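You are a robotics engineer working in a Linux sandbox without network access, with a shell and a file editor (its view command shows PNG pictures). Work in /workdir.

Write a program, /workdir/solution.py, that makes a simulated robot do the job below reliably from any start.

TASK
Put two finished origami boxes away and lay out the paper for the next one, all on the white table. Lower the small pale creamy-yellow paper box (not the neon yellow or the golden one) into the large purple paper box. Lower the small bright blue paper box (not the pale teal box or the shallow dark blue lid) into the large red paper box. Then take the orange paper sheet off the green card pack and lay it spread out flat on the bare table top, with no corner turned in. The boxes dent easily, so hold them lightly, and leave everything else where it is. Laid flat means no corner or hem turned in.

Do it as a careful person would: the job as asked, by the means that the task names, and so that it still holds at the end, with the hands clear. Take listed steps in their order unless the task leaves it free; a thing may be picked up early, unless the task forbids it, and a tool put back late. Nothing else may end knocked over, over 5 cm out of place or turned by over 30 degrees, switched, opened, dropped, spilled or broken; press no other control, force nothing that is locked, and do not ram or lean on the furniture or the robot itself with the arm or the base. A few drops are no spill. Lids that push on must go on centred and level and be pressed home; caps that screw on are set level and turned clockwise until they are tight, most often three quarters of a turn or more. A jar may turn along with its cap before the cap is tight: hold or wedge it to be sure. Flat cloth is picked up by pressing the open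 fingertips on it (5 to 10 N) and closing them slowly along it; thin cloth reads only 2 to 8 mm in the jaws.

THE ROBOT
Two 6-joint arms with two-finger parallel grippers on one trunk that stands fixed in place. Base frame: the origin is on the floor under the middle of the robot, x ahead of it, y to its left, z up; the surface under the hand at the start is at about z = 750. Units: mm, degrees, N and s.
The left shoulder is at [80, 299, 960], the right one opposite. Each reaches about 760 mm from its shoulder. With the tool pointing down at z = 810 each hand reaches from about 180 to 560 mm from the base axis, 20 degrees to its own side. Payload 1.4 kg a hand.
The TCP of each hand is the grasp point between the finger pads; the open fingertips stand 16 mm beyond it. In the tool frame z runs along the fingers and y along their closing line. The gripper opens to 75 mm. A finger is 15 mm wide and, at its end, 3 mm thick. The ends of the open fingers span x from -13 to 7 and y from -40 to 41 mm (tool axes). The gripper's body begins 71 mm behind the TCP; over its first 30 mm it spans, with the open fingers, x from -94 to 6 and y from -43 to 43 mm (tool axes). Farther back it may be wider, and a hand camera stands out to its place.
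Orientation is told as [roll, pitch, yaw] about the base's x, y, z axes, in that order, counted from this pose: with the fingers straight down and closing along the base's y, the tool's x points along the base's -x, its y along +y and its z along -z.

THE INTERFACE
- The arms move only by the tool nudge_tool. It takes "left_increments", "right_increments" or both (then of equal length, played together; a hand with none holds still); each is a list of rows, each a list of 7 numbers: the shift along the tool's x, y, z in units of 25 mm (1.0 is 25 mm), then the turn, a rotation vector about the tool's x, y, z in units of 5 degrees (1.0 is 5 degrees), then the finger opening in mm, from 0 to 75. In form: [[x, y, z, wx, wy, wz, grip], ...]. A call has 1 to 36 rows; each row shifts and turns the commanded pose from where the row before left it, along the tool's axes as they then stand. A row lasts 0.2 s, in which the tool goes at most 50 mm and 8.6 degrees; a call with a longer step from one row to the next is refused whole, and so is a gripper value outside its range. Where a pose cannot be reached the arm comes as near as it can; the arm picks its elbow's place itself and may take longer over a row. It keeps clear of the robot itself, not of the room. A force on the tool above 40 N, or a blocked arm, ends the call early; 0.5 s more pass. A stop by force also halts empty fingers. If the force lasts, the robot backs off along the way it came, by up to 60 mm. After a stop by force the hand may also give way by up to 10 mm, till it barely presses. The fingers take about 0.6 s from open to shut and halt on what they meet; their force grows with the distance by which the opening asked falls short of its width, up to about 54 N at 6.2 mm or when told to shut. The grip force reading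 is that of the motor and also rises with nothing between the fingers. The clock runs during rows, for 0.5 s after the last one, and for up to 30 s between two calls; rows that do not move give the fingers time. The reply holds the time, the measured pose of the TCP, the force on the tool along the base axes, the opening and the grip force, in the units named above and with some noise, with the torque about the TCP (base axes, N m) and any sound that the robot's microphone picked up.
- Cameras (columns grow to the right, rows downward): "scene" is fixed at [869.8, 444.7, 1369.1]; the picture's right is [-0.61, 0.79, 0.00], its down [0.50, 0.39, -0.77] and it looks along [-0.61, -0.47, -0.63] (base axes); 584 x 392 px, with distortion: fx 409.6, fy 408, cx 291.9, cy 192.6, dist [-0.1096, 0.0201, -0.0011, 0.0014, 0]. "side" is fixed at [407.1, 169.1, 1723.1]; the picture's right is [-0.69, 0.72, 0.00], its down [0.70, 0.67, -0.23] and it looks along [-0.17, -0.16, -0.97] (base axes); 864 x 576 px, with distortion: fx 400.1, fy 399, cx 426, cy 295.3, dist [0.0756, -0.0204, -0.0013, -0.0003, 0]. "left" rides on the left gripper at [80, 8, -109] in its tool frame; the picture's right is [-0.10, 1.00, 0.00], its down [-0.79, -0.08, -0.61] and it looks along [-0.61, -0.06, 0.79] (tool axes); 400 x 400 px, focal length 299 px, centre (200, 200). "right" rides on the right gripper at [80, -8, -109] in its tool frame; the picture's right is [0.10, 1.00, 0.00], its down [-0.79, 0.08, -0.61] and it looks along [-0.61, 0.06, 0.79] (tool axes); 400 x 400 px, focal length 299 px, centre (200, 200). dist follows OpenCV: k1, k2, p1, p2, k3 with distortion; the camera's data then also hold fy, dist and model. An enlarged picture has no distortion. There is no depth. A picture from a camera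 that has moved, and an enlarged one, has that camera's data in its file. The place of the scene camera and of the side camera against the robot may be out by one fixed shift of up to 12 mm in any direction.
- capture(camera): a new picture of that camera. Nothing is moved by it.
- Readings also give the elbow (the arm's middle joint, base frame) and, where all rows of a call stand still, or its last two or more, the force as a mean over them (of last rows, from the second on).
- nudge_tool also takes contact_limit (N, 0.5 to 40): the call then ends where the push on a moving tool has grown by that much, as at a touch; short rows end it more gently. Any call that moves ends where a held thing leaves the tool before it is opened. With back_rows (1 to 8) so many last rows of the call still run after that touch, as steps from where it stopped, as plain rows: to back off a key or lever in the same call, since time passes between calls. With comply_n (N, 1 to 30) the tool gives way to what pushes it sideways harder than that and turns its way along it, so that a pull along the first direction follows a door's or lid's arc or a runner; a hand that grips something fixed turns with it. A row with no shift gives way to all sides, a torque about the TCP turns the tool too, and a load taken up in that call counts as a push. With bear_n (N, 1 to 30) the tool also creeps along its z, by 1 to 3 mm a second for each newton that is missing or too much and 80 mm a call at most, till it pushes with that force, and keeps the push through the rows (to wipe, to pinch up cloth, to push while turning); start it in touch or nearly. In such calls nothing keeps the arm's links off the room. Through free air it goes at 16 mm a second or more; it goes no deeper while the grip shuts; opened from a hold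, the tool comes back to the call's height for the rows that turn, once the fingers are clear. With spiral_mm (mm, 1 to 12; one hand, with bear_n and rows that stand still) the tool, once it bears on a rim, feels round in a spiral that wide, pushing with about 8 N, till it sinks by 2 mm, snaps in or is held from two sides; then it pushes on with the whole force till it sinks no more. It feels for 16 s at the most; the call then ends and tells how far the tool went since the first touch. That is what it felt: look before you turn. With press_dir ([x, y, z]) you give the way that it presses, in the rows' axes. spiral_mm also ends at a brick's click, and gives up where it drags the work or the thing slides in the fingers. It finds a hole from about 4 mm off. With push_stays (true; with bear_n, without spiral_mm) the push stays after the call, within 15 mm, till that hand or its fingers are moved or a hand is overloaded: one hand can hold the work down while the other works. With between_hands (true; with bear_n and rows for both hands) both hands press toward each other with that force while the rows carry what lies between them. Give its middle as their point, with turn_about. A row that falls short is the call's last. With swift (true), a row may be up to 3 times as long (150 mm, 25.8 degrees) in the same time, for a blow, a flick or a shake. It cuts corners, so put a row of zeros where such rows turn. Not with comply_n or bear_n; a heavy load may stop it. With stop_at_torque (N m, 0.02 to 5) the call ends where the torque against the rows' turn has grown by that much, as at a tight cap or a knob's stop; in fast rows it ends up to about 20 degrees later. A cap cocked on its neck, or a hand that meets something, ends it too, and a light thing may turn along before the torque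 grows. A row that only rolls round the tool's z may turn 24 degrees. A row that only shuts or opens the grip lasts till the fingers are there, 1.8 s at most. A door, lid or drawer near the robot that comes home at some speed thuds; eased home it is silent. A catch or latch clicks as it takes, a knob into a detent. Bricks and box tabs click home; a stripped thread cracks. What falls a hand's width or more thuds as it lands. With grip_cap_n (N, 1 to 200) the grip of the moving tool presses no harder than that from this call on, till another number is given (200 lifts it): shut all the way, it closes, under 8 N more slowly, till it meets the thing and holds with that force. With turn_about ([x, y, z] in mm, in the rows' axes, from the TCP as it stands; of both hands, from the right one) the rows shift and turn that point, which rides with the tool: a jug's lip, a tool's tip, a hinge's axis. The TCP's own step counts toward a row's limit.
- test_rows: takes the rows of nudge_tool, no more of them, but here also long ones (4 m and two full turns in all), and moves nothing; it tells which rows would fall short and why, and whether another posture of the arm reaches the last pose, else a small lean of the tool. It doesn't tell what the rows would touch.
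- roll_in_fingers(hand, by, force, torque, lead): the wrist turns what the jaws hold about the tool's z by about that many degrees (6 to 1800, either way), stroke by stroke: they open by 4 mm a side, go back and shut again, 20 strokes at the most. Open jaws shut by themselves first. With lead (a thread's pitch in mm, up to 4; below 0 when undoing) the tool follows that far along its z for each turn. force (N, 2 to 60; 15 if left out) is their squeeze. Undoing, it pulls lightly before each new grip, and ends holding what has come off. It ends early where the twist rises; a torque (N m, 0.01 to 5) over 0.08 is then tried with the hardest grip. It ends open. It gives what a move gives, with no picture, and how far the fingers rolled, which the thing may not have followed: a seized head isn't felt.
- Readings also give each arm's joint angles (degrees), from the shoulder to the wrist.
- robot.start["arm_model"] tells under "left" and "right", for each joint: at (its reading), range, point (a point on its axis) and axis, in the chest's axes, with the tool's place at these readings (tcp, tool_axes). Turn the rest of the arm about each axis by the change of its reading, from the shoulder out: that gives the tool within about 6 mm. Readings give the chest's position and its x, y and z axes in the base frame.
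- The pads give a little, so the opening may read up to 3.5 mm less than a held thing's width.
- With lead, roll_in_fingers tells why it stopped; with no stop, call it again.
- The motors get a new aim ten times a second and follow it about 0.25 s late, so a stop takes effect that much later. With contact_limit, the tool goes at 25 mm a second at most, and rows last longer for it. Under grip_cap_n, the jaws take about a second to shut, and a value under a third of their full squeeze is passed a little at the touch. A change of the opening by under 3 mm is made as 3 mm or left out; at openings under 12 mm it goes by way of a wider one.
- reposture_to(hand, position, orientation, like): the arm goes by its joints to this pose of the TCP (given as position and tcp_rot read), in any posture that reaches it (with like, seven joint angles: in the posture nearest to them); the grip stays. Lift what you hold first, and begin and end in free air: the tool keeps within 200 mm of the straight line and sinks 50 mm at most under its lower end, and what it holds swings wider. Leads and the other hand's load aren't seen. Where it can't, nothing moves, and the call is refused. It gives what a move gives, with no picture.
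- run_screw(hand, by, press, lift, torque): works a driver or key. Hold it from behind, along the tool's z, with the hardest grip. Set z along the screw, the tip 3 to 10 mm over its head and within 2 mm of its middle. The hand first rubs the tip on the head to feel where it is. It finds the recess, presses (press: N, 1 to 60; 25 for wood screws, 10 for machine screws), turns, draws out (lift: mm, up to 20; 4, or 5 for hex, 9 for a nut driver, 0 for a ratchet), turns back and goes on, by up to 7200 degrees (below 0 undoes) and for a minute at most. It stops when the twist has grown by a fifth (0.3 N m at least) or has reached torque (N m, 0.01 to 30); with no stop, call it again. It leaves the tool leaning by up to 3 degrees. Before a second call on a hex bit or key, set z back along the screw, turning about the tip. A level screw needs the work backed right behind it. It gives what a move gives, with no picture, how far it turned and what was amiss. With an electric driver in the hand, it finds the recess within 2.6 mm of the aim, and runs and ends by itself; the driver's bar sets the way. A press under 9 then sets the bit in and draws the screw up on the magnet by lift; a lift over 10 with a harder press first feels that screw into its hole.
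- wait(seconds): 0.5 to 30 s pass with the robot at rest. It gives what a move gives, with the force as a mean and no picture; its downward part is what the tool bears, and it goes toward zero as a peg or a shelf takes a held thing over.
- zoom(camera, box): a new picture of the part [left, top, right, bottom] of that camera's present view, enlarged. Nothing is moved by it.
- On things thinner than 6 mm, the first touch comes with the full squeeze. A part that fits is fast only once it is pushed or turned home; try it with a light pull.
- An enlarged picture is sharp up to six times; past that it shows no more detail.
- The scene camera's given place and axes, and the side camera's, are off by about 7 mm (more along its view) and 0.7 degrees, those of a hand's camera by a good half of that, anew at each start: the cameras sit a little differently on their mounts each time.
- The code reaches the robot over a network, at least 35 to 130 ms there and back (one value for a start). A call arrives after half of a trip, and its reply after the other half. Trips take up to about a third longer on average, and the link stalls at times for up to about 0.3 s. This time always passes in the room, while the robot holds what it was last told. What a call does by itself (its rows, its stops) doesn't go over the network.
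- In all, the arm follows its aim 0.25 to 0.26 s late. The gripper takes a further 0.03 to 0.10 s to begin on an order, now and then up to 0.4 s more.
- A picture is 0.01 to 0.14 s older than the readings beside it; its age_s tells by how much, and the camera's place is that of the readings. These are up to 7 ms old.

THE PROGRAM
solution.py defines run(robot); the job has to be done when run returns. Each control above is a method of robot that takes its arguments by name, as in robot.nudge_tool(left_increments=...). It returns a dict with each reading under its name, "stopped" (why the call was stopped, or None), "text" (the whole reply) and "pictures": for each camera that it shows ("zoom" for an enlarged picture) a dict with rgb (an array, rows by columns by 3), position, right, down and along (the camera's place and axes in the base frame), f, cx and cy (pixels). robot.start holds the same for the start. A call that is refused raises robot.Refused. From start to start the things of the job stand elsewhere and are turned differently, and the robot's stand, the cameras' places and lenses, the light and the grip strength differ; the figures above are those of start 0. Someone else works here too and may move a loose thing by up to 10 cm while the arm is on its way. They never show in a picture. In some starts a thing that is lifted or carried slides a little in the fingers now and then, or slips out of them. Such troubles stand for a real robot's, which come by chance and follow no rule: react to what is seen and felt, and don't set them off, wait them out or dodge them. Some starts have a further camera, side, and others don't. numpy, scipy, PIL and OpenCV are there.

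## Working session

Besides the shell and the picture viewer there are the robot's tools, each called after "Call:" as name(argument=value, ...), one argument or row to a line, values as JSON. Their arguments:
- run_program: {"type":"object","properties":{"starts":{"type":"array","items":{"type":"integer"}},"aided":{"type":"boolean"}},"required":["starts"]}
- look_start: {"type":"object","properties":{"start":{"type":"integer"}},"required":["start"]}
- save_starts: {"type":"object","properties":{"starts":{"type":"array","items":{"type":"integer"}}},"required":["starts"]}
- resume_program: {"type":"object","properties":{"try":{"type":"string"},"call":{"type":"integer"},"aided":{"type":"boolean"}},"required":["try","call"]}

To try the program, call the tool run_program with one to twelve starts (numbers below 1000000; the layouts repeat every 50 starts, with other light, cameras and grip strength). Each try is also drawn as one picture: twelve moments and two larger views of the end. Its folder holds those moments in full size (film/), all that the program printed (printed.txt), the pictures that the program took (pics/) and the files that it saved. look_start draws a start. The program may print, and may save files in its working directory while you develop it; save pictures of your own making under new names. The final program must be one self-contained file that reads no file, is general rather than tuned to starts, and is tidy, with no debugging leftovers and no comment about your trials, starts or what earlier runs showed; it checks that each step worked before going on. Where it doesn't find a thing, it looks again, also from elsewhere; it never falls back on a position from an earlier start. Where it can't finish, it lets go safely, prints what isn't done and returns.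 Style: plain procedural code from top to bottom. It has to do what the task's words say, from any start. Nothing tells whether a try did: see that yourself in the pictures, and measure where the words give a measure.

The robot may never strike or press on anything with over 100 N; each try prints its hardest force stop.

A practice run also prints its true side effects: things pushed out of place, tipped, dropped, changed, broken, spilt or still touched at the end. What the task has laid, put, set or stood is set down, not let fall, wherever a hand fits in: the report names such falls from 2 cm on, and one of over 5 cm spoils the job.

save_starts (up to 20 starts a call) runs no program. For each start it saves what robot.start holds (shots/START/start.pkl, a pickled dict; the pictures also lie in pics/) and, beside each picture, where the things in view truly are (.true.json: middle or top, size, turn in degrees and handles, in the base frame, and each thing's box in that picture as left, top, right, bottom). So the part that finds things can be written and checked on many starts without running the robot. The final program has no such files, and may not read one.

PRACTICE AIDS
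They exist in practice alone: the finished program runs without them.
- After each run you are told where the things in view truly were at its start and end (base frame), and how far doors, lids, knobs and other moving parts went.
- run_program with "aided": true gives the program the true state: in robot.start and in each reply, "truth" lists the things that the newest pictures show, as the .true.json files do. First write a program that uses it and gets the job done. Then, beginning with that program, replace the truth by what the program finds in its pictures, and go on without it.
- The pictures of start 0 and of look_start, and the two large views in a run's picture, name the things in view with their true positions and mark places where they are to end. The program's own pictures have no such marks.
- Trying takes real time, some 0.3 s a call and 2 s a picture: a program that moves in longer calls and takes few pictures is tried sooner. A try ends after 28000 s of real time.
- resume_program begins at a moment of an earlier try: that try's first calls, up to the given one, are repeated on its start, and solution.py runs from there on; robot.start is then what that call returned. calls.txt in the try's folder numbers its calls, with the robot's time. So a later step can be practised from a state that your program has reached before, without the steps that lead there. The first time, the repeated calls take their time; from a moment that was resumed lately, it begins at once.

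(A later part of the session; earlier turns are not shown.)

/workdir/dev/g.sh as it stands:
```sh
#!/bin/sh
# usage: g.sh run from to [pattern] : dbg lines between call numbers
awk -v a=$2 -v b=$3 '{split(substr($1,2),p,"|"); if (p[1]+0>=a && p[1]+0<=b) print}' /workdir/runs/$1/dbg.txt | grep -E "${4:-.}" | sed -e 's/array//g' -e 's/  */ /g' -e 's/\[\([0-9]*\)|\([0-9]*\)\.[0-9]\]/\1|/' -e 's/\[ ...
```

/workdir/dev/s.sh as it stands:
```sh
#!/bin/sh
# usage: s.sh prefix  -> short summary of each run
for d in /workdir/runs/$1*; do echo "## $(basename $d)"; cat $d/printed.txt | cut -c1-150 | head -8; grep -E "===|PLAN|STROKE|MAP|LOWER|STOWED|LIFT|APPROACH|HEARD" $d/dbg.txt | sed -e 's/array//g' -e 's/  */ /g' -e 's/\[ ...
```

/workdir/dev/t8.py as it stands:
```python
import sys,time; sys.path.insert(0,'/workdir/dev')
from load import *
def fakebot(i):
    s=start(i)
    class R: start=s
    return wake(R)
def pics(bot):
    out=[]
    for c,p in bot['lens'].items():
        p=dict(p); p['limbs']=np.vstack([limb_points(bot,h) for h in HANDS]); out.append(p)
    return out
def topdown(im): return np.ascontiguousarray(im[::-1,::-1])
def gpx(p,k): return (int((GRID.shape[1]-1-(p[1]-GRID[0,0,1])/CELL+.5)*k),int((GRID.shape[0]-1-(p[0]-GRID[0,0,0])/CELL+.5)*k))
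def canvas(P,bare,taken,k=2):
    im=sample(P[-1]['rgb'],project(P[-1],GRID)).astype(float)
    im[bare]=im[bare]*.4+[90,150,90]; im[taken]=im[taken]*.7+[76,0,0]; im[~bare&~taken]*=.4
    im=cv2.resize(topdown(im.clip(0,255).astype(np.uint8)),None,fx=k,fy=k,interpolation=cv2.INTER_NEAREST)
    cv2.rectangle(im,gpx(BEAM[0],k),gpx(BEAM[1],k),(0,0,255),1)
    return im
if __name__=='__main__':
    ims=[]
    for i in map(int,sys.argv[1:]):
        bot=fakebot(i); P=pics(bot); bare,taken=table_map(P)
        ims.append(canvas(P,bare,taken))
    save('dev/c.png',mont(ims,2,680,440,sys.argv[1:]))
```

Call:
run_program(
  starts=[161,196,159,192],
  aided=true,
)

```text
start 161: the program ran to its end; ended at 465 s after 253 calls; force stops 0; side effects: none; picture: runs/028_start161/film.png
truly, at the start (base frame, mm): pale yellow paper box middle [554.0, -297.0, 788.0], turned -110.0 degrees; purple large paper box middle [395.0, -115.0, 768.0], turned 154.0 degrees; blue paper box middle [530.0, -271.0, 763.0], turned -109.0 degrees; red large paper box middle [218.0, -150.0, 768.0], turned -41.0 degrees; orange paper sheet middle [163.0, -346.0, 763.0], its own corners [[155.0, -241.0, 763.0], [57.0, -354.0, 763.0], [170.0, -452.0, 763.0], [269.0, -339.0, 763.0]], 100% lying open; white craft table top [311.0, -382.0, 750.0], turned -135.0 degrees; sealed card pack middle [163.0, -346.0, 756.0], turned -135.0 degrees; pale green paper sheet middle [367.0, -438.0, 751.0], its own corners [[372.0, -332.0, 752.0], [262.0, -434.0, 754.0], [363.0, -544.0, 750.0], [473.0, -443.0, 750.0]], 100% lying open; pale teal paper box middle [511.0, -494.0, 788.0], turned -93.0 degrees; neon yellow paper box middle [571.0, -342.0, 763.0], turned -107.0 degrees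; green paper box middle [478.0, -524.0, 763.0], turned -166.0 degrees; hot pink paper box middle [536.0, -452.0, 763.0], turned -152.0 degrees; golden yellow paper box middle [405.0, -592.0, 763.0], turned -180.0 degrees; coat button middle [594.0, -155.0, 752.0], turned -106.0 degrees; coat button middle [619.0, -95.0, 752.0], turned -69.0 degrees; bone folder middle [159.0, -661.0, 753.0], turned -51.0 degrees
truly, at the end (base frame, mm): pale yellow paper box middle [389.0, -120.0, 764.0], turned -115.0 degrees; purple large paper box middle [392.0, -115.0, 768.0], turned 155.0 degrees; blue paper box middle [213.0, -152.0, 764.0], turned -41.0 degrees; red large paper box middle [218.0, -150.0, 768.0], turned -41.0 degrees; orange paper sheet middle [-33.0, -671.0, 755.0], its own corners [[-21.0, -567.0, 750.0], [-138.0, -660.0, 751.0], [-46.0, -774.0, 770.0], [72.0, -681.0, 765.0]], 100% lying open; white craft table top [311.0, -382.0, 750.0], turned -135.0 degrees; sealed card pack middle [163.0, -346.0, 756.0], turned -135.0 degrees; pale green paper sheet middle [367.0, -438.0, 751.0], its own corners [[372.0, -332.0, 752.0], [262.0, -434.0, 754.0], [363.0, -544.0, 750.0], [473.0, -443.0, 750.0]], 100% lying open; golden yellow paper box middle [405.0, -592.0, 763.0], turned -180.0 degrees; pale teal paper box middle [511.0, -494.0, 788.0], turned -93.0 degrees; green paper box middle [478.0, -524.0, 763.0], turned -166.0 degrees; bone folder middle [151.0, -668.0, 753.0], turned -39.0 degrees; hot pink paper box middle [536.0, -452.0, 763.0], turned -152.0 degrees; neon yellow paper box middle [571.0, -342.0, 763.0], turned -107.0 degrees
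truly, parts that move: ink pad lid turns from 0 (shut) to 180 (open) degrees: 180 at the start, 180 to 180 on the way, 180 at the end
Not done: the orange sheet does not lie flat on the bare table.

start 196: the program ran to its end; ended at 473 s after 275 calls; force stops 0; side effects: none; picture: runs/028_start196/film.png
truly, at the start (base frame, mm): pale yellow paper box middle [554.0, -226.0, 788.0], turned -110.0 degrees; purple large paper box middle [566.0, 234.0, 768.0], turned -110.0 degrees; blue paper box middle [530.0, -200.0, 763.0], turned -109.0 degrees; red large paper box middle [356.0, -34.0, 768.0], turned 79.0 degrees; orange paper sheet middle [163.0, -276.0, 763.0], its own corners [[155.0, -170.0, 763.0], [57.0, -283.0, 763.0], [170.0, -382.0, 763.0], [268.0, -268.0, 763.0]], 100% lying open; white craft table top [311.0, -311.0, 750.0], turned -135.0 degrees; pale green paper sheet middle [367.0, -367.0, 751.0], its own corners [[372.0, -261.0, 752.0], [262.0, -363.0, 754.0], [363.0, -473.0, 750.0], [473.0, -372.0, 750.0]], 100% lying open; sealed card pack middle [163.0, -276.0, 756.0], turned -135.0 degrees; pale teal paper box middle [511.0, -423.0, 788.0], turned -93.0 degrees; neon yellow paper box middle [571.0, -271.0, 763.0], turned -107.0 degrees; hot pink paper box middle [536.0, -381.0, 763.0], turned -152.0 degrees; green paper box middle [478.0, -453.0, 763.0], turned -166.0 degrees; golden yellow paper box middle [405.0, -521.0, 763.0], turned -180.0 degrees; coat button middle [594.0, -85.0, 752.0], turned -106.0 degrees; coat button middle [651.0, -141.0, 752.0], turned -48.0 degrees; bone folder middle [159.0, -590.0, 753.0], turned -51.0 degrees
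truly, at the end (base frame, mm): pale yellow paper box middle [564.0, 237.0, 764.0], turned -18.0 degrees; purple large paper box middle [565.0, 233.0, 768.0], turned -109.0 degrees; blue paper box middle [356.0, -35.0, 764.0], turned -100.0 degrees; red large paper box middle [354.0, -32.0, 768.0], turned 82.0 degrees; orange paper sheet middle [254.0, -492.0, 750.0], its own corners [[257.0, -386.0, 750.0], [148.0, -488.0, 750.0], [250.0, -598.0, 750.0], [360.0, -495.0, 750.0]], 100% lying open; white craft table top [311.0, -311.0, 750.0], turned -135.0 degrees; pale green paper sheet middle [367.0, -367.0, 751.0], its own corners [[372.0, -261.0, 752.0], [262.0, -363.0, 754.0], [363.0, -473.0, 750.0], [473.0, -372.0, 750.0]], 100% lying open; golden yellow paper box middle [405.0, -521.0, 763.0], turned -180.0 degrees; sealed card pack middle [163.0, -276.0, 756.0], turned -135.0 degrees; bone folder middle [159.0, -590.0, 753.0], turned -51.0 degrees; green paper box middle [478.0, -453.0, 763.0], turned -166.0 degrees; pale teal paper box middle [511.0, -423.0, 788.0], turned -93.0 degrees; rubber stamp middle [247.0, -742.0, 789.0], turned -125.0 degrees; hot pink paper box middle [536.0, -381.0, 763.0], turned -152.0 degrees; white paper lid middle [530.0, -615.0, 759.0], turned -144.0 degrees; glue stick cap middle [346.0, -813.0, 830.0], turned -135.0 degrees

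start 159: the program ran to its end; ended at 265 s after 174 calls; force stops 0; side effects: none; picture: runs/028_start159/film.png
truly, at the start (base frame, mm): pale yellow paper box middle [589.0, -191.0, 788.0], turned -110.0 degrees; purple large paper box middle [500.0, 60.0, 768.0], turned -38.0 degrees; blue paper box middle [565.0, -165.0, 763.0], turned -109.0 degrees; red large paper box middle [398.0, 4.0, 768.0], turned -167.0 degrees; orange paper sheet middle [198.0, -240.0, 763.0], its own corners [[191.0, -135.0, 763.0], [92.0, -248.0, 763.0], [205.0, -346.0, 763.0], [304.0, -233.0, 763.0]], 100% lying open; white craft table top [346.0, -276.0, 750.0], turned -135.0 degrees; pale green paper sheet middle [403.0, -332.0, 751.0], its own corners [[407.0, -226.0, 752.0], [297.0, -328.0, 754.0], [398.0, -438.0, 750.0], [509.0, -337.0, 750.0]], 100% lying open; sealed card pack middle [198.0, -240.0, 756.0], turned -135.0 degrees; pale teal paper box middle [546.0, -388.0, 788.0], turned -93.0 degrees; green paper box middle [514.0, -418.0, 763.0], turned -166.0 degrees; hot pink paper box middle [571.0, -346.0, 763.0], turned -152.0 degrees; golden yellow paper box middle [440.0, -486.0, 763.0], turned -180.0 degrees; neon yellow paper box middle [606.0, -236.0, 763.0], turned -107.0 degrees; bone folder middle [194.0, -555.0, 753.0], turned -51.0 degrees; coat button middle [629.0, -49.0, 752.0], turned -106.0 degrees; coat button middle [686.0, -106.0, 752.0], turned -48.0 degrees
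truly, at the end (base frame, mm): pale yellow paper box middle [503.0, 61.0, 764.0], turned -38.0 degrees; purple large paper box middle [497.0, 61.0, 768.0], turned -39.0 degrees; blue paper box middle [398.0, -2.0, 764.0], turned -77.0 degrees; red large paper box middle [395.0, 2.0, 768.0], turned -167.0 degrees; orange paper sheet middle [479.0, -147.0, 750.0], its own corners [[474.0, -41.0, 750.0], [374.0, -153.0, 750.0], [485.0, -253.0, 750.0], [585.0, -142.0, 750.0]], 100% lying open; white craft table top [346.0, -276.0, 750.0], turned -135.0 degrees; bone folder middle [194.0, -555.0, 753.0], turned -51.0 degrees; pale green paper sheet middle [403.0, -332.0, 751.0], its own corners [[407.0, -226.0, 752.0], [297.0, -328.0, 754.0], [398.0, -438.0, 750.0], [509.0, -337.0, 750.0]], 100% lying open; golden yellow paper box middle [440.0, -486.0, 763.0], turned -180.0 degrees; sealed card pack middle [198.0, -240.0, 756.0], turned -135.0 degrees; rubber stamp middle [283.0, -707.0, 789.0], turned -125.0 degrees; green paper box middle [514.0, -418.0, 763.0], turned -166.0 degrees; pale teal paper box middle [546.0, -388.0, 788.0], turned -93.0 degrees; glue stick cap middle [382.0, -778.0, 830.0], turned -135.0 degrees; hot pink paper box middle [571.0, -346.0, 763.0], turned -152.0 degrees

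start 192: the program ran to its end; ended at 323 s after 187 calls; force stops 0; side effects: none; picture: runs/028_start192/film.png
truly, at the start (base frame, mm): pale yellow paper box middle [589.0, -262.0, 788.0], turned -110.0 degrees; purple large paper box middle [655.0, 140.0, 768.0], turned 25.0 degrees; blue paper box middle [565.0, -235.0, 763.0], turned -109.0 degrees; red large paper box middle [421.0, -30.0, 768.0], turned 81.0 degrees; orange paper sheet middle [198.0, -311.0, 763.0], its own corners [[191.0, -205.0, 763.0], [92.0, -319.0, 763.0], [205.0, -417.0, 763.0], [304.0, -304.0, 763.0]], 100% lying open; white craft table top [346.0, -346.0, 750.0], turned -135.0 degrees; pale green paper sheet middle [403.0, -403.0, 751.0], its own corners [[407.0, -297.0, 752.0], [297.0, -398.0, 754.0], [398.0, -509.0, 750.0], [509.0, -407.0, 750.0]], 100% lying open; sealed card pack middle [198.0, -311.0, 756.0], turned -135.0 degrees; pale teal paper box middle [546.0, -459.0, 788.0], turned -93.0 degrees; hot pink paper box middle [571.0, -416.0, 763.0], turned -152.0 degrees; green paper box middle [514.0, -489.0, 763.0], turned -166.0 degrees; neon yellow paper box middle [606.0, -307.0, 763.0], turned -107.0 degrees; golden yellow paper box middle [440.0, -557.0, 763.0], turned -180.0 degrees; coat button middle [629.0, -120.0, 752.0], turned -106.0 degrees; coat button middle [686.0, -177.0, 752.0], turned -48.0 degrees; bone folder middle [194.0, -626.0, 753.0], turned -51.0 degrees
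truly, at the end (base frame, mm): pale yellow paper box middle [647.0, 143.0, 764.0], turned 20.0 degrees; purple large paper box middle [644.0, 145.0, 768.0], turned 19.0 degrees; blue paper box middle [419.0, -30.0, 764.0], turned -9.0 degrees; red large paper box middle [425.0, -32.0, 768.0], turned 84.0 degrees; orange paper sheet middle [476.0, -212.0, 750.0], its own corners [[480.0, -106.0, 750.0], [370.0, -208.0, 750.0], [472.0, -318.0, 750.0], [582.0, -216.0, 750.0]], 100% lying open; white craft table top [346.0, -346.0, 750.0], turned -135.0 degrees; sealed card pack middle [198.0, -311.0, 756.0], turned -135.0 degrees; pale green paper sheet middle [403.0, -403.0, 751.0], its own corners [[407.0, -297.0, 752.0], [297.0, -398.0, 754.0], [398.0, -509.0, 750.0], [509.0, -407.0, 750.0]], 100% lying open; bone folder middle [194.0, -626.0, 753.0], turned -51.0 degrees; golden yellow paper box middle [440.0, -557.0, 763.0], turned -180.0 degrees; green paper box middle [514.0, -489.0, 763.0], turned -166.0 degrees; pale teal paper box middle [546.0, -459.0, 788.0], turned -93.0 degrees; hot pink paper box middle [571.0, -416.0, 763.0], turned -152.0 degrees; rubber stamp middle [283.0, -778.0, 789.0], turned -125.0 degrees
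```

```bash
cd /workdir && sh dev/s.sh 028_start161 60; sh dev/s.sh 028_start196 60; ls runs/028_start161/film
```

```text
## 028_start161
Not done: the orange sheet does not lie flat on the bare table.
4|10 PLAN pale yellow right h 71 side 1 lean 0 cost 0.00 ('purple', ([ 392.5, -108.7, 754.1]));17|29 APPROACH True True;20|33 LIFT ok;30|45 LOWER True held;40|58 STOWED True;40|58 === STOW pale yellow True;42|58 PLAN blue right h -19 side -1 lean 0 cost 0.24 ('red', ([ 212.6, -144.3, 755.8]));56|81 APPROACH True True;60|87 LIFT ok;74|105 LOWER True held;83|117 STOWED True;83|117 === STOW blue True;87|117 MAP clear False room -75.0 best 24.0;87|117 STROKE ('right', 0, 25, ([ 188.8, -352.8, 760. ]), ([ 187. , -397.7, 760. ]), 5);90|127 STROKE ('right', 0, 25, ([ 190.5, -305.4, 760.6]), ([ 209.6, -367.4, 760.6]), 7);104|150 MAP clear False room -70.5 best 37.5;104|150 STROKE ('right', -135, 0, ([ 152.8, -509.2, 753.9]), ([ 192. , -646. , 753.9]), 16);110|164 STROKE ('right', 0, 0, ([ 187.1, -472.7, 754.6]), ([ 226.4, -609.5, 754.6]), 15);118|179 STROKE ('right', 0, 0, ([ 188.6, -454.9, 754.9]), ([ 227.8, -591.7, 754.9]), 14);137|215 MAP clear False room 6.0 best 37.5;137|215 STROKE ('right', -135, 0, ([ 192.8, -577.1, 752. ]), ([ 186.3, -570.8, 752. ]), 2);140|226 STROKE ('right', -135, 0, ([ 224.3, -529.4, 757. ]), ([ 217.9, -523.1, 757. ]), 2);156|257 MAP clear False room 10.5 best 37.5;156|257 STROKE ('right', -135, 0, ([ 180.4, -558.4, 753.1]), ([ 186.8, -564.7, 753.1]), 2);159|269 STROKE ('right', -135, 0, ([ 211.6, -511.3, 756.7]), ([ 218. , -517.6, 756.7]), 2);174|297 MAP clear False room 6.0 best 37.5;174|297 STROKE ('right', -90, 0, ([ 186.5, -563.8, 752.8]), ([ -47.1, -700.7, 752.8]), 30);177|308 STROKE ('right', -135, 0, ([ 217.6, -515.6, 754.4]), ([ -16. , -652.4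, 754.4]), 30);182|317 STROKE ('right', -135, 0, ([ 218.2, -517.4, 754.4]), ([ -15.4, -654.2, 754.4]), 30);206|368 MAP clear False room 6.0 best 33.0;206|368 STROKE ('right', -45, 0, ([ -69.7, -712.9, 750. ]), ([ -91.2, -672.4, 750. ]), 6);216|387 MAP clear False room 6.0 best 28.5;216|387 STROKE ('right', -45, 0, ([ -69.4, -712.6, 750. ]), ([ 186.5, -584.8, 750. ]), 33);227|407 MAP clear False room 6.0 best 33.0;227|407 STROKE ('right', -45, 0, ([ -69.6, -713. , 750. ]), ([ 193.2, -579.3, 750. ]), 35);237|426 MAP clear False room 6.0 best 28.5;237|426 STROKE ('right', -45, 0, ([ -69.7, -712.9, 750. ]), ([ -64.6, -662.3, 750. ]), 5);247|446 MAP clear False room 6.0 best 28.5;247|446 STROKE ('right', -45, 0, ([ -69.6, -713. , 750. ]), ([ 186.1, -584.8, 750. ]), 34);250|456 === SHEET False;
## 028_start196
4|8 PLAN pale yellow right h -20 side -1 lean 12 cost 0.06 ('pale yellow', ([465., -45., 750.]));17|32 APPROACH True True;25|46 LIFT ok;37|58 LOWER True held;45|71 PLAN pale yellow left h -86 side -1 lean 18 cost 0.17 ('purple', ([561.4, 241.4, 758.9]));56|89 APPROACH True True;60|96 LIFT ok;73|112 LOWER True held;99|155 STOWED True;99|155 === STOW pale yellow True;103|161 PLAN blue right h 71 side 1 lean 0 cost 0.01 ('red', ([350.8, -28.2, 750.6]));118|181 APPROACH True True;126|191 LIFT ok;137|203 LOWER True held;147|217 STOWED True;147|217 === STOW blue True;151|217 MAP clear False room -75.0 best 19.5;151|217 STROKE ('right', 0, 25, ([ 183.6, -231.9, 762.6]), ([ 205.8, -275. , 762.6]), 6);154|227 STROKE ('right', 0, 25, ([ 190.6, -235.4, 757.5]), ([ 196.1, -311.5, 757.5]), 7);170|253 MAP clear False room -75.0 best 28.5;170|253 STROKE ('right', 0, 25, ([ 185.4, -310.6, 756.1]), ([ 203.7, -290.7, 756.1]), 4);173|263 STROKE ('right', 0, 25, ([ 181.1, -286.6, 755.8]), ([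 182.7, -324.7, 755.8]), 4);188|288 MAP clear False room -66.0 best 33.0;188|288 STROKE ('right', -90, 0, ([ 225.2, -387.1, 754.3]), ([ 299.6, -515.6, 754.3]), 17);191|298 STROKE ('right', -90, 0, ([ 237.6, -389. , 757.4]), ([ 312. , -517.4, 757.4]), 17);213|340 MAP clear False room 10.5 best 28.5;213|340 STROKE ('right', -135, 0, ([ 232.2, -502.4, 750. ]), ([ 219. , -514.7, 750. ]), 3);216|352 STROKE ('right', -135, 0, ([ 247.9, -521.2, 752.3]), ([ 234.7, -533.4, 752.3]), 3);233|383 MAP clear False room 10.5 best 28.5;233|383 STROKE ('right', -135, 0, ([ 218.1, -508.3, 750.1]), ([ 237.8, -489.8, 750.1]), 4);236|395 STROKE ('right', -135, 0, ([ 233.4, -527.3, 752.7]), ([ 253.1, -508.8, 752.7]), 4);255|429 MAP clear False room 10.5 best 28.5;255|429 STROKE ('right', -135, 0, ([ 234.1, -483.3, 750.3]), ([ 240.2, -489.9, 750.3]), 2);258|441 STROKE ('right', -135, 0, ([ 250.9, -500.5, 752.1]), ([ 257. , -507.1, 752.1]), 2);275|471 MAP clear True room 15.0 best 33.0;275|471 === SHEET True;
00_0s.png
01_22s.png
02_59s.png
03_74s.png
04_98s.png
05_126s.png
06_151s.png
07_216s.png
08_258s.png
09_316s.png
10_427s.png
11_465s.png
```

View /workdir/runs/028_start161/film.png

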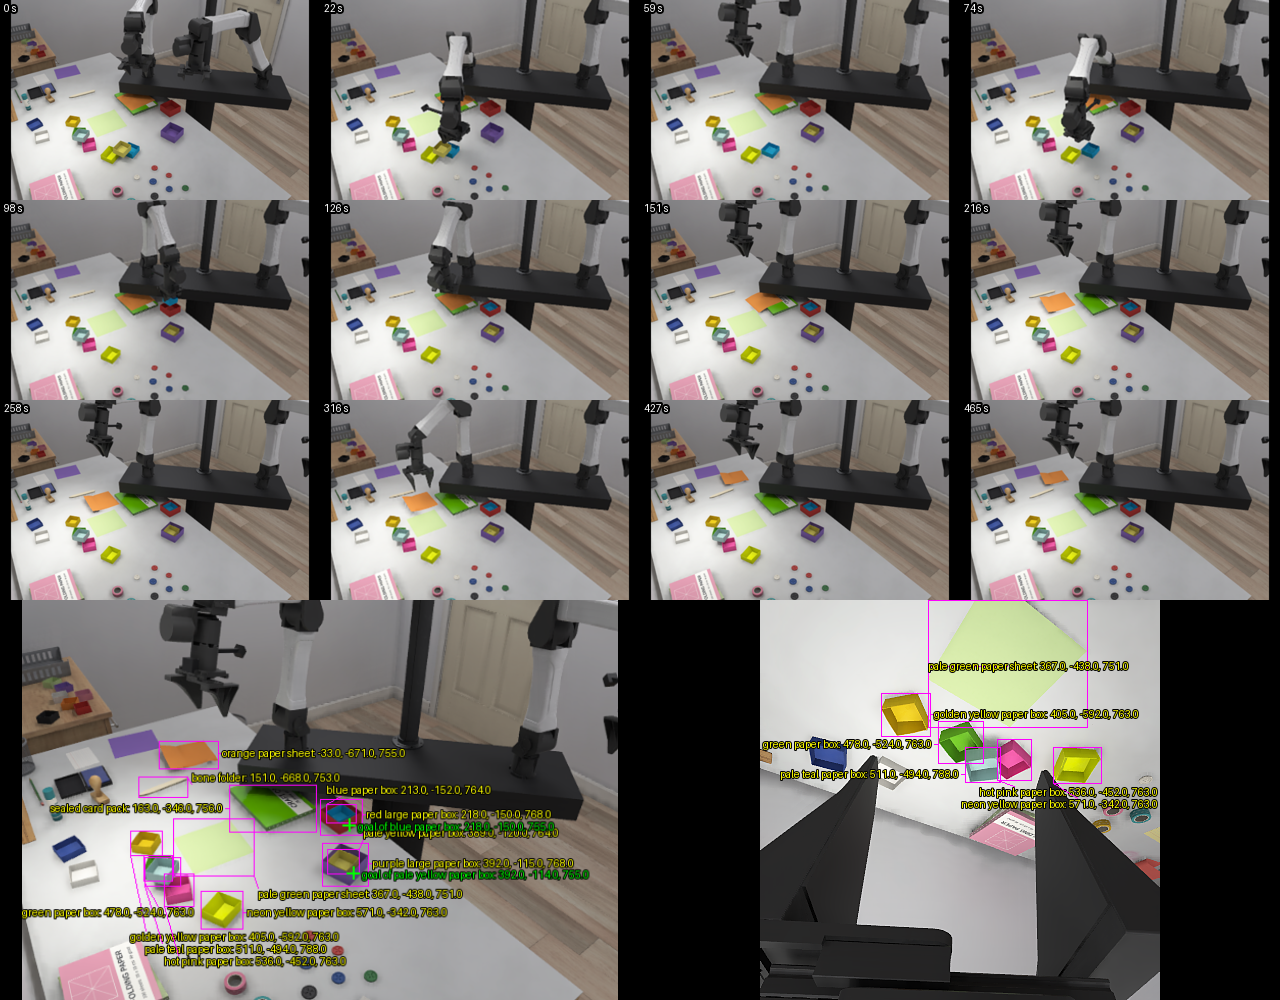

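```bash
cd /workdir && sh dev/g.sh 028_start161 130 210 "sight|MAP|STROKE|drag|follow" 260; cat dev/v.py
```

```text
137| sight #44 scene sheet [192.8 -577.1 752.] yaw -44 up [-0.9 4.] m 0.92 s 0.98 TRUE [218.0, -547.0, 754.0] top 771.0 open 1.0 yaw 44 | pack [139.6 -329.5 750.] yaw -44 up [-0. 0.] m 0.67 s 0.18 TRUE [163.0, -346.0] yaw -45 tilt 0 z [750.0, 763.0]
137| sight #44 side sheet [213.2 -546.8 751.8] yaw 43 up [1.3 2.9] m 0.96 s 0.70 TRUE [218.0, -547.0, 754.0] top 771.0 open 1.0 yaw 44 | pack [158.7 -344.6 750.] yaw -45 up [0. 0.] m 0.83 s 0.46 TRUE [163.0, -346.0] yaw -45 tilt 0 z [750.0, 763.0]
137| MAP clear False room 6.0 best 37.5
137| STROKE ('right', -135, 0, ([192.8, -577.1, 752.]), ([186.3, -570.8, 752.]), 2)
140| follow #45 sheet [224.5 -529. 757.] yaw 44 up [-2.5 1.4] m 0.98 s 0.91 TRUE [218.0, -547.0, 754.0] top 771.0 open 1.0 yaw 44
140| STROKE ('right', -135, 0, ([224.3, -529.4, 757.]), ([217.9, -523.1, 757.]), 2)
146| drag [217.9 -523.1 751.8] at [224.4 -530.8 751.8] [1.7, 0.4, -135.3] [2.6, -1.8, 4.8]
147| drag [217.9 -523.1 751.8] at [223.9 -530.2 751.6] [3.5, 0.3, -135.5] [3.1, -3.2, 4.7]
148| drag [217.9 -523.1 751.6] at [221.6 -526.8 751.4] [4.7, 0.6, -135.5] [2.3, -3.9, 5.3]
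156| sight #49 scene sheet [180.4 -558.4 753.1] yaw -44 up [-1.1 4.3] m 0.93 s 0.98 TRUE [205.0, -529.0, 754.0] top 770.0 open 1.0 yaw 44 | pack [139.6 -329.5 750.] yaw -44 up [-0. 0.] m 0.67 s 0.18 TRUE [163.0, -346.0] yaw -45 tilt 0 z [750.0, 763.0]
156| sight #49 side sheet [200.2 -528.6 753.1] yaw 44 up [0.3 4.2] m 0.97 s 0.83 TRUE [205.0, -529.0, 754.0] top 770.0 open 1.0 yaw 44 | pack [158.7 -344.7 750.] yaw -45 up [0. 0.] m 0.83 s 0.46 TRUE [163.0, -346.0] yaw -45 tilt 0 z [750.0, 763.0]
156| MAP clear False room 10.5 best 37.5
156| STROKE ('right', -135, 0, ([180.4, -558.4, 753.1]), ([186.8, -564.7, 753.1]), 2)
159| follow #50 sheet [211.8 -511. 756.7] yaw 44 up [-2.4 1.2] m 0.98 s 0.90 TRUE [205.0, -529.0, 754.0] top 770.0 open 1.0 yaw 44
159| STROKE ('right', -135, 0, ([211.6, -511.3, 756.7]), ([218. , -517.6, 756.7]), 2)
165| drag [218. -517.6 751.8] at [214.1 -512.2 751.9] [-1.1, 0.5, -135.2] [-2.8, 3.8, 5.6]
166| drag [218. -517.6 751.9] at [218.3 -516.1 751.9] [-1.3, 0.7, -135.2] [-2.0, 3.2, 4.1]
174| sight #54 scene sheet [186.5 -563.8 752.8] yaw -44 up [-1.3 4.4] m 0.93 s 0.98 TRUE [212.0, -534.0, 754.0] top 771.0 open 1.0 yaw 44 | pack [139.6 -329.5 750.] yaw -44 up [-0. 0.] m 0.67 s 0.18 TRUE [163.0, -346.0] yaw -45 tilt 0 z [750.0, 763.0]
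174| sight #54 side sheet [206.9 -533.6 752.7] yaw 44 up [0.7 3.7] m 0.97 s 0.76 TRUE [212.0, -534.0, 754.0] top 771.0 open 1.0 yaw 44 | pack [158.6 -344.7 750.] yaw -45 up [0. 0.] m 0.83 s 0.46 TRUE [163.0, -346.0] yaw -45 tilt 0 z [750.0, 763.0]
174| MAP clear False room 6.0 best 37.5
174| STROKE ('right', -90, 0, ([186.5, -563.8, 752.8]), ([-47.1, -700.7, 752.8]), 30)
177| follow #55 sheet [217.2 -516.6 754.4] yaw 44 up [-2.2 3.6] m 0.98 s 0.93 TRUE [212.0, -534.0, 754.0] top 771.0 open 1.0 yaw 44
177| STROKE ('right', -135, 0, ([217.6, -515.6, 754.4]), ([-16. , -652.4, 754.4]), 30)
182| follow #56 sheet [217.3 -516.4 754.4] yaw 45 up [-1.2 1.1] m 0.94 s 0.94 TRUE [212.0, -534.0, 754.0] top 771.0 open 1.0 yaw 44
182| STROKE ('right', -135, 0, ([218.2, -517.4, 754.4]), ([-15.4, -654.2, 754.4]), 30)
191| drag [180.2 -530.6 751.9] at [189.6 -530.3 752.3] [1.2, 1.6, -135.0] [1.0, 1.3, 6.2]
192| drag [116.5 -531.5 752.3] at [122.2 -538.2 754.4] [3.0, 2.1, -135.2] [3.8, -1.4, 6.8]
193| drag [52.9 -532.3 754.4] at [48.7 -527.8 756.6] [2.2, 1.6, -135.2] [2.3, 1.7, 6.6]
194| drag [21.5 -564.6 756.6] at [18.5 -554.9 758.2] [0.0, 2.3, -135.0] [1.4, 2.9, 5.4]
195| drag [-3.4 -603.1 758.2] at [-5. -604.1 759.7] [-0.2, 1.7, -135.0] [2.6, 3.7, 3.6]
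196| drag [-15.4 -654.2 759.7] at [-19.1 -654.2 761.2] [-0.2, 1.5, -134.7] [1.3, 4.6, 6.9]
197| drag [-15.4 -654.2 761.2] at [-18.7 -654.5 761.1] [-0.5, 1.3, -134.8] [-1.2, 2.4, 5.6]
198| drag [-15.4 -654.2 761.1] at [-17.7 -654.7 760.9] [-1.0, 1.0, -134.8] [-1.3, 1.0, 5.2]
206| sight #60 scene sheet [-69.7 -712.9 750.] yaw 39 up [-0.3 1.7] m 0.90 s 0.99 TRUE [-33.0, -671.0, 755.0] top 770.0 open 1.0 yaw 38 | pack [139.6 -329.5 750.] yaw -44 up [-0. 0.] m 0.67 s 0.18 TRUE [163.0, -346.0] yaw -45 tilt 0 z [750.0, 763.0]
206| sight #60 side None | None
206| MAP clear False room 6.0 best 33.0
206| STROKE ('right', -45, 0, ([-69.7, -712.9, 750.]), ([-91.2, -672.4, 750.]), 6)
209| follow #61 sheet [-17.5 -656.4 767.6] yaw 39 up [-2.1 4.3] m 0.98 s 0.76 TRUE [-33.0, -671.0, 755.0] top 770.0 open 1.0 yaw 38
import sys; sys.path.insert(0,'/workdir/dev')
from load import *
def rundir(a): return sorted(glob.glob('/workdir/runs/*'))[-int(a)] if len(a)<3 else sorted(glob.glob('/workdir/runs/'+a+'*'))[0]
def entries(a): return pickle.load(open(rundir(a)+'/log.pkl','rb'))
def repic(e):
    p=develop(e['pic']); p['fixed']=e['pic']['fixed']; return p
if __name__=='__main__':
    L=entries(sys.argv[1]); cols,w=map(int,sys.argv[2:4])
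    idx=eval('list(range(len(L)))'+sys.argv[4]) if len(sys.argv)>4 and ':' in sys.argv[4] else eval(sys.argv[4]) if len(sys.argv)>4 else range(len(L))
    raw=len(sys.argv)>5
    save('/workdir/dev/c.png',mont([draw(L[i]['pic'],[] if raw else L[i]['fits'],1 if w<=420 else 1.5) for i in idx],cols,w,w,['%d %s'%(i,L[i]['cam']) for i in idx]))
```

```bash
cd /workdir && sh dev/g.sh 028_start161 84 137 "sight.*scene|MAP|STROKE|drag|follow|move|HEARD" 200 | sed -e 's/| pack.*//'; python3 dev/v.py 028_start161 4 400 '[36,37,38,39,40,41,42,43,44,45,46,47]' raw
```

```text
87| sight #33 scene sheet [133.8 -377.5 760.] yaw -39 up [0.4 1.5] m 0.96 s 0.83 TRUE [163.0, -346.0, 763.0] top 763.0 open 1.0 yaw -41 
87| MAP clear False room -75.0 best 24.0
87| STROKE ('right', 0, 25, ([188.8, -352.8, 760.]), ([187. , -397.7, 760.]), 5)
89| move r [188.8 -352.8 830.] err [1.9 0.5 1.6] [-0. 0. 0.1] 
90| follow #34 sheet [162.5 -339.3 760.6] yaw -41 up [4.2 -0.4] m 0.97 s 0.44 TRUE [163.0, -346.0, 763.0] top 763.0 open 1.0 yaw -41
90| STROKE ('right', 0, 25, ([190.5, -305.4, 760.6]), ([209.6, -367.4, 760.6]), 7)
91| move r [190.5 -305.4 805.6] err [-0.2 -2.2 -0.4] [0.5 0.3 -0.1] 
92| move r [190.5 -305.4 777.6] err [-0.8 0.1 -0.4] [0.1 -0.1 -0.1] 
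95| drag [191.8 -318.1 773.4] at [185. -312.4 773.4] [0.7, 26.7, -0.3] [-1.7, 1.3, 2.9]
96| drag [209.6 -367.4 773.4] at [207.2 -366. 773.1] [1.2, 27.4, 0.0] [-2.0, 2.5, 3.1]
98| move r [207.2 -366. 810.] err [1.2 -1.1 0.1] [0.3 -0.3 -0.1] 
99| move r [208.4 -367.1 860.] err [-1.5 0.1 -0.2] [-0.1 0.4 0.1] 
100| move r [260. -440. 1040.] err [-0.7 -0.4 0.2] [0.1 -0.1 -0.4] 
104| sight #38 scene sheet [146.5 -445.9 753.9] yaw -39 up [4.5 -0.9] m 0.95 s 0.90 TRUE [180.0, -409.0, 761.0] top 764.0 open 1.0 yaw -41 
104| MAP clear False room -70.5 best 37.5
104| STROKE ('right', -135, 0, ([152.8, -509.2, 753.9]), ([192. , -646. , 753.9]), 16)
109| move r [195.2 -466.8 823.9] err [0.3 -1.3 6.8] [-0.4 0.2 0.5] 
110| follow #39 sheet [181.6 -396.3 754.6] yaw -41 up [3. -4.8] m 0.97 s 0.31 TRUE [180.0, -409.0, 761.0] top 764.0 open 1.0 yaw -41
110| STROKE ('right', 0, 0, ([187.1, -472.7, 754.6]), ([226.4, -609.5, 754.6]), 15)
112| move r [195.6 -468. 860.] err [-0.2 -0.1 -0.3] [0.1 -0. 0.1] 
117| move r [127.1 -472.7 824.6] err [0.6 -2.5 31.4] [0.6 -0.3 0.2] 
118| follow #40 sheet [182.1 -389.9 754.9] yaw -44 up [5. -0.9] m 0.95 s 0.40 TRUE [180.0, -409.0, 761.0] top 764.0 open 1.0 yaw -41
118| STROKE ('right', 0, 0, ([188.6, -454.9, 754.9]), ([227.8, -591.7, 754.9]), 14)
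120| move r [188.6 -454.9 799.9] err [0.1 0. -0.2] [0.1 -0.2 -0.4] 
121| move r [188.6 -454.9 771.9] err [0.5 0.3 1.2] [-0.2 0. 0.] 
126| drag [192.4 -492.9 751.8] at [187.4 -485.9 752.1] [0.9, 1.0, -0.4] [-1.0, 4.2, 5.0]
127| drag [198.7 -556.2 752.1] at [200.2 -556.6 753.1] [0.7, 0.8, -0.5] [-1.9, 3.2, 3.7]
128| drag [227.8 -591.7 753.1] at [225.5 -594.1 753.2] [0.5, 1.0, -0.2] [-2.1, 3.3, 3.9]
129| drag [227.8 -591.7 753.2] at [227. -594.3 753.1] [0.2, 1.1, -0.2] [-2.8, 1.2, 3.8]
131| move r [227. -594.3 810.] err [1.8 1.2 -0.6] [-0.2 -0.1 -0.] 
132| move r [228.8 -593.1 860.] err [0.3 -1. -1.] [-0.1 0.1 0.1] 
133| move r [260. -440. 1040.] err [-2. 0. 0.5] [0. -0.5 -0.3] 
137| sight #44 scene sheet [192.8 -577.1 752.] yaw -44 up [-0.9 4.] m 0.92 s 0.98 TRUE [218.0, -547.0, 754.0] top 771.0 open 1.0 yaw 44 
137| MAP clear False room 6.0 best 37.5
137| STROKE ('right', -135, 0, ([192.8, -577.1, 752.]), ([186.3, -570.8, 752.]), 2)
```

View /workdir/dev/c.png

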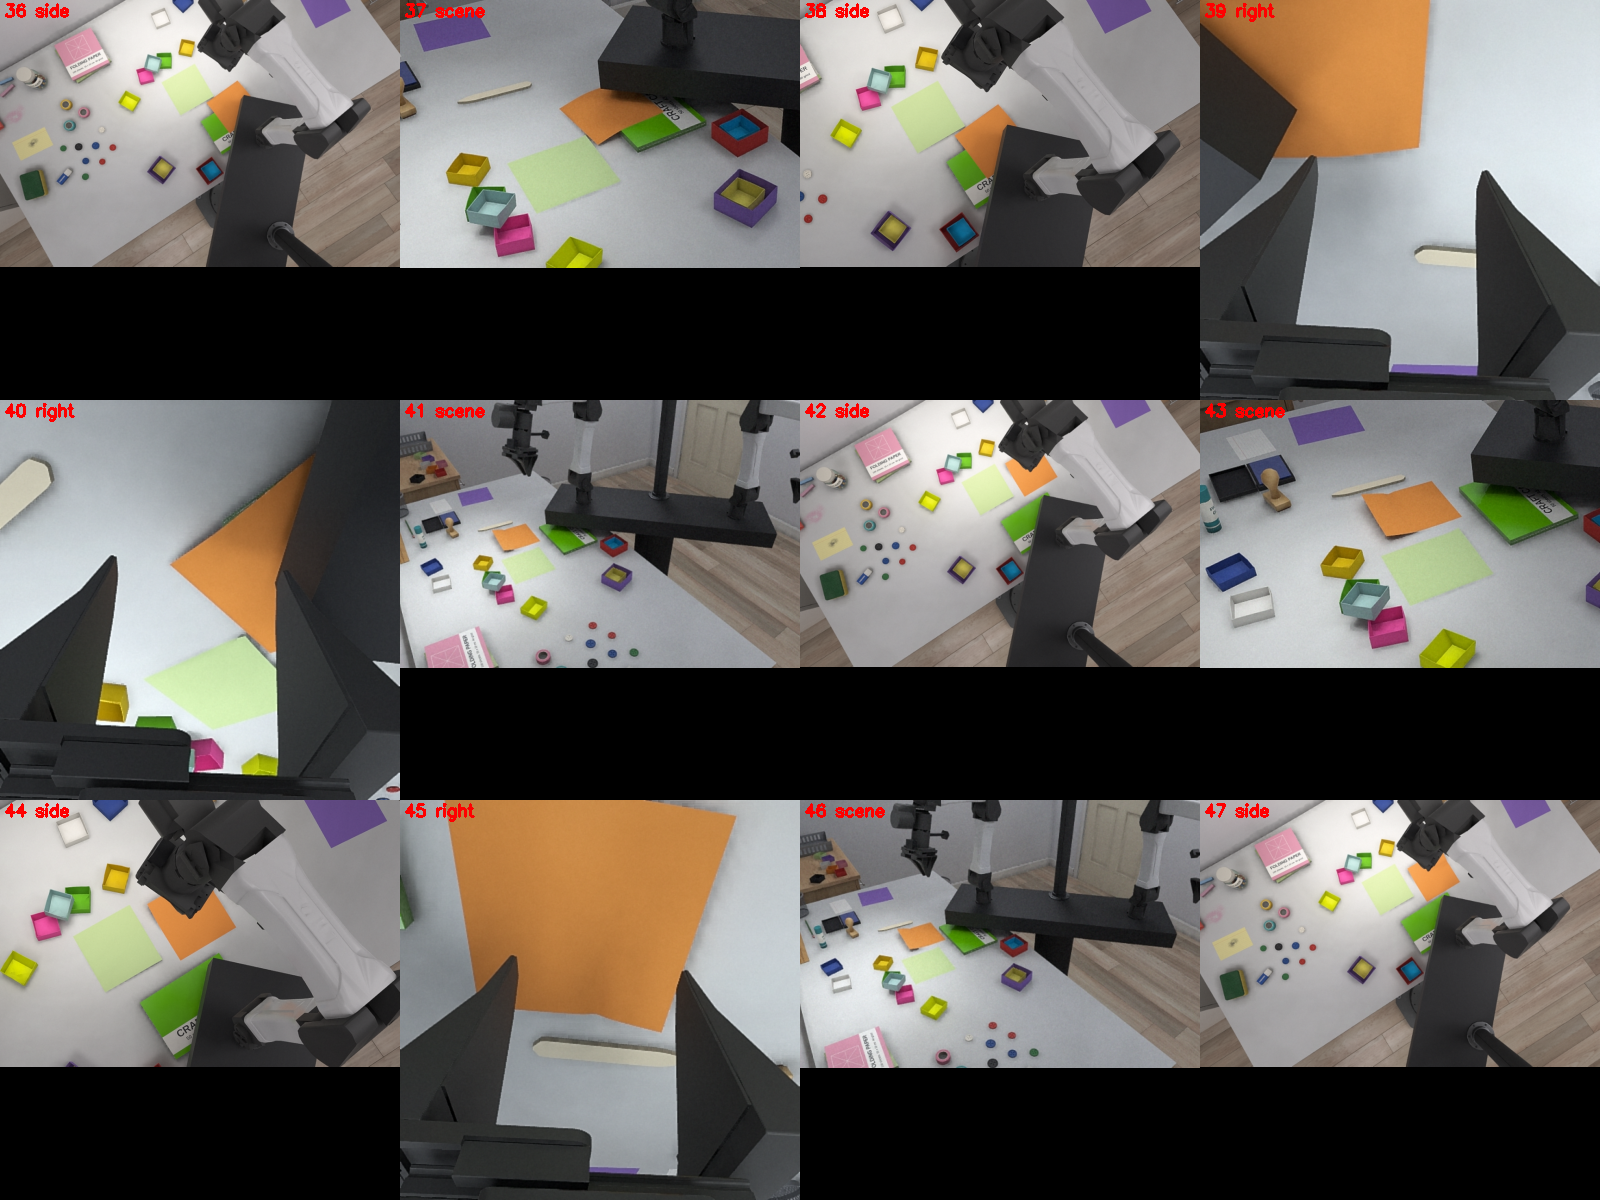

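```bash
cd /workdir && sh dev/g.sh 028_start161 84 137 "sight" 300 | sed -e 's/TRUE.*| pack/| pack/'; python3 dev/v.py 028_start161 2 780 '[32,33,37,38]'; ls shots | wc -l; ls shots/*/pics/*side.png | wc -l; cat dev/load.py dev/t9.py
```

```text
87| sight #33 scene sheet [133.8 -377.5 760.] yaw -39 up [0.4 1.5] m 0.96 s 0.83 | pack [139.6 -329.5 750.] yaw -44 up [-0. 0.] m 0.67 s 0.18 TRUE [163.0, -346.0] yaw -45 tilt 0 z [750.0, 763.0]
87| sight #33 side None | None
104| sight #38 scene sheet [146.5 -445.9 753.9] yaw -39 up [4.5 -0.9] m 0.95 s 0.90 | pack [139.6 -329.5 750.] yaw -44 up [-0. 0.] m 0.67 s 0.18 TRUE [163.0, -346.0] yaw -45 tilt 0 z [750.0, 763.0]
104| sight #38 side sheet [173.9 -408.9 754.3] yaw -42 up [4.5 0.] m 0.94 s 0.70 | pack [158.7 -300.9 750.] yaw -45 up [-0. -0.] m 0.67 s 0.21 TRUE [163.0, -346.0] yaw -45 tilt 0 z [750.0, 763.0]
137| sight #44 scene sheet [192.8 -577.1 752.] yaw -44 up [-0.9 4.] m 0.92 s 0.98 | pack [139.6 -329.5 750.] yaw -44 up [-0. 0.] m 0.67 s 0.18 TRUE [163.0, -346.0] yaw -45 tilt 0 z [750.0, 763.0]
137| sight #44 side sheet [213.2 -546.8 751.8] yaw 43 up [1.3 2.9] m 0.96 s 0.70 | pack [158.7 -344.6 750.] yaw -45 up [0. 0.] m 0.83 s 0.46 TRUE [163.0, -346.0] yaw -45 tilt 0 z [750.0, 763.0]
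60
60
import glob,sys,types,json,pickle,numpy as np,cv2
sys.path.insert(0,'/workdir/dev')
from mont import mont,save,truth,start
src=''.join(open(f).read() for f in sorted(glob.glob('/workdir/src/[a-z]_*.py')))
open('/tmp/sol.py','w').write(src)
exec(compile(src,'/tmp/sol.py','exec'),globals())
NAMES={'pale yellow':'pale yellow paper box','blue':'blue paper box','purple':'purple large paper box','red':'red large paper box','sheet':'orange paper sheet','pack':'sealed card pack'}
np.set_printoptions(precision=2,suppress=True,linewidth=200)
def true_thing(T,n):
    t=T[NAMES[n]]
    if n=='sheet':
        c=np.array(t['own_corners']); return dict(name=n,at=c.mean(0),axes=turn('z',bearing(c[1]-c[0])))
    return dict(name=n,at=np.array([*t['centre'][:2],t['foot_top_z'][0]]),axes=turn('z',t['yaw']))
def draw(pic,ts,k=1):
    im=cv2.resize(pic['rgb'],None,fx=k,fy=k,interpolation=cv2.INTER_CUBIC)
    for t in ts:
        if t is None: continue
        uv=np.clip((project(pic,corners(t['name'],t['at'],t['axes']))+.5)*k-.5,-5000,5000)
        for a in range(8):
            for b in range(a):
                if (CORNERS[a]!=CORNERS[b]).sum()==1: cv2.line(im,*[tuple(np.round(uv[c]*4).astype(int).tolist()) for c in(a,b)],(255,255,255) if t['name'] in BOXES else (0,0,255),1,cv2.LINE_AA,2)
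    return im
import sys,time; sys.path.insert(0,'/workdir/dev')
from t8 import *
ims=[]
cams=sys.argv[1].split(',')
for i in eval(sys.argv[2]):
    bot=fakebot(i); T=truth(i); P=[p for p,c in zip(pics(bot),bot['lens']) if c in cams]
    ts,tp=true_thing(T,'sheet'),true_thing(T,'pack'); tp['axes']=turn('z',T[NAMES['pack']]['yaw'])
    sheet=best_of(P,'sheet'); R=[]; t0=time.time()
    if sheet is None: print(i,'no sheet'); continue
    for p in P:
        s,k=sight_sheet(p,sheet['at'],pack if R else None)
        if s and not R: sheet,pack=s,k
        if s: R.append(register(p,s,sheet)); print(i,'sheet',(s['at']-ts['at']),'m %.2f'%s['match'],'pack rel',(k['at']-tp['at']-s['at']+ts['at'])[:2],'yaw %.0f'%((heading_of(k['axes'])-heading_of(tp['axes'])+90)%180-90),'m %.2f s %.2f'%(k['match'],k['seen']),end=' | ')
    if not R: print(i,'NO SIGHT'); continue
    maps=surroundings(R,sheet,pack)
    pts=lattice(sheet['at']*[1,1,0]+UP*750,0,3,140); b,t=table_map(R,pts)
    im=sample(R[0]['rgb'],project(R[0],pts)).astype(float); im[b]=im[b]*.4+[90,150,90]; im[t]=im[t]*.7+[76,0,0]; im[~b&~t]*=.4
    im=topdown(im.clip(0,255).astype(np.uint8)); c0=sheet['at'].copy()
    px=lambda p:(int(140-(p[1]-c0[1])/3),int(140-(p[0]-c0[0])/3))
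    def quad(t,col): cv2.polylines(im,[np.array([px(c) for c in corners(t['name'],t['at'],t['axes'])[[0,2,6,4]]])],True,col,1)
    quad(pack,(0,0,255)); off=ts['at']-sheet['at']
    cur=dict(sheet,at=sheet['at']+off)
    for n in range(5):
        t1=time.time(); st=plan_stroke(bot,maps,cur)
        if st is None: print('NO PLAN',end=''); break
        h,ax,pp=st; d=pp[-1]-pp[0]; print(h[0],round(heading_of(ax)),'L%d'%tilt_of(-ax),len(pp),'%.1fs'%(time.time()-t1),end='; ')
        cv2.polylines(im,[np.array([px(p-off) for p in pp])],False,(0,0,0),2)
        sh=np.round(turn('z',heading_of(cur['axes'])).T@d/STRIDE).astype(int)[:2]
        maps={k:ndimage.shift(v,-sh,order=0,cval={'room':-75,'toll':300,'footing':np.inf,'raised':0}[k]) for k,v in maps.items() if k!='clear'}
        cur=dict(cur,at=cur['at']+d); quad(dict(cur,at=cur['at']-off),(255,0,255))
        m=len(maps['room'])//2
        if maps['room'][m,m]>12: print('room',maps['room'][m,m],end=''); break
    print(); ims.append(im)
if ims: save('dev/c.png',mont(ims,4,340,340,[str(i) for i in eval(sys.argv[2])]))
```

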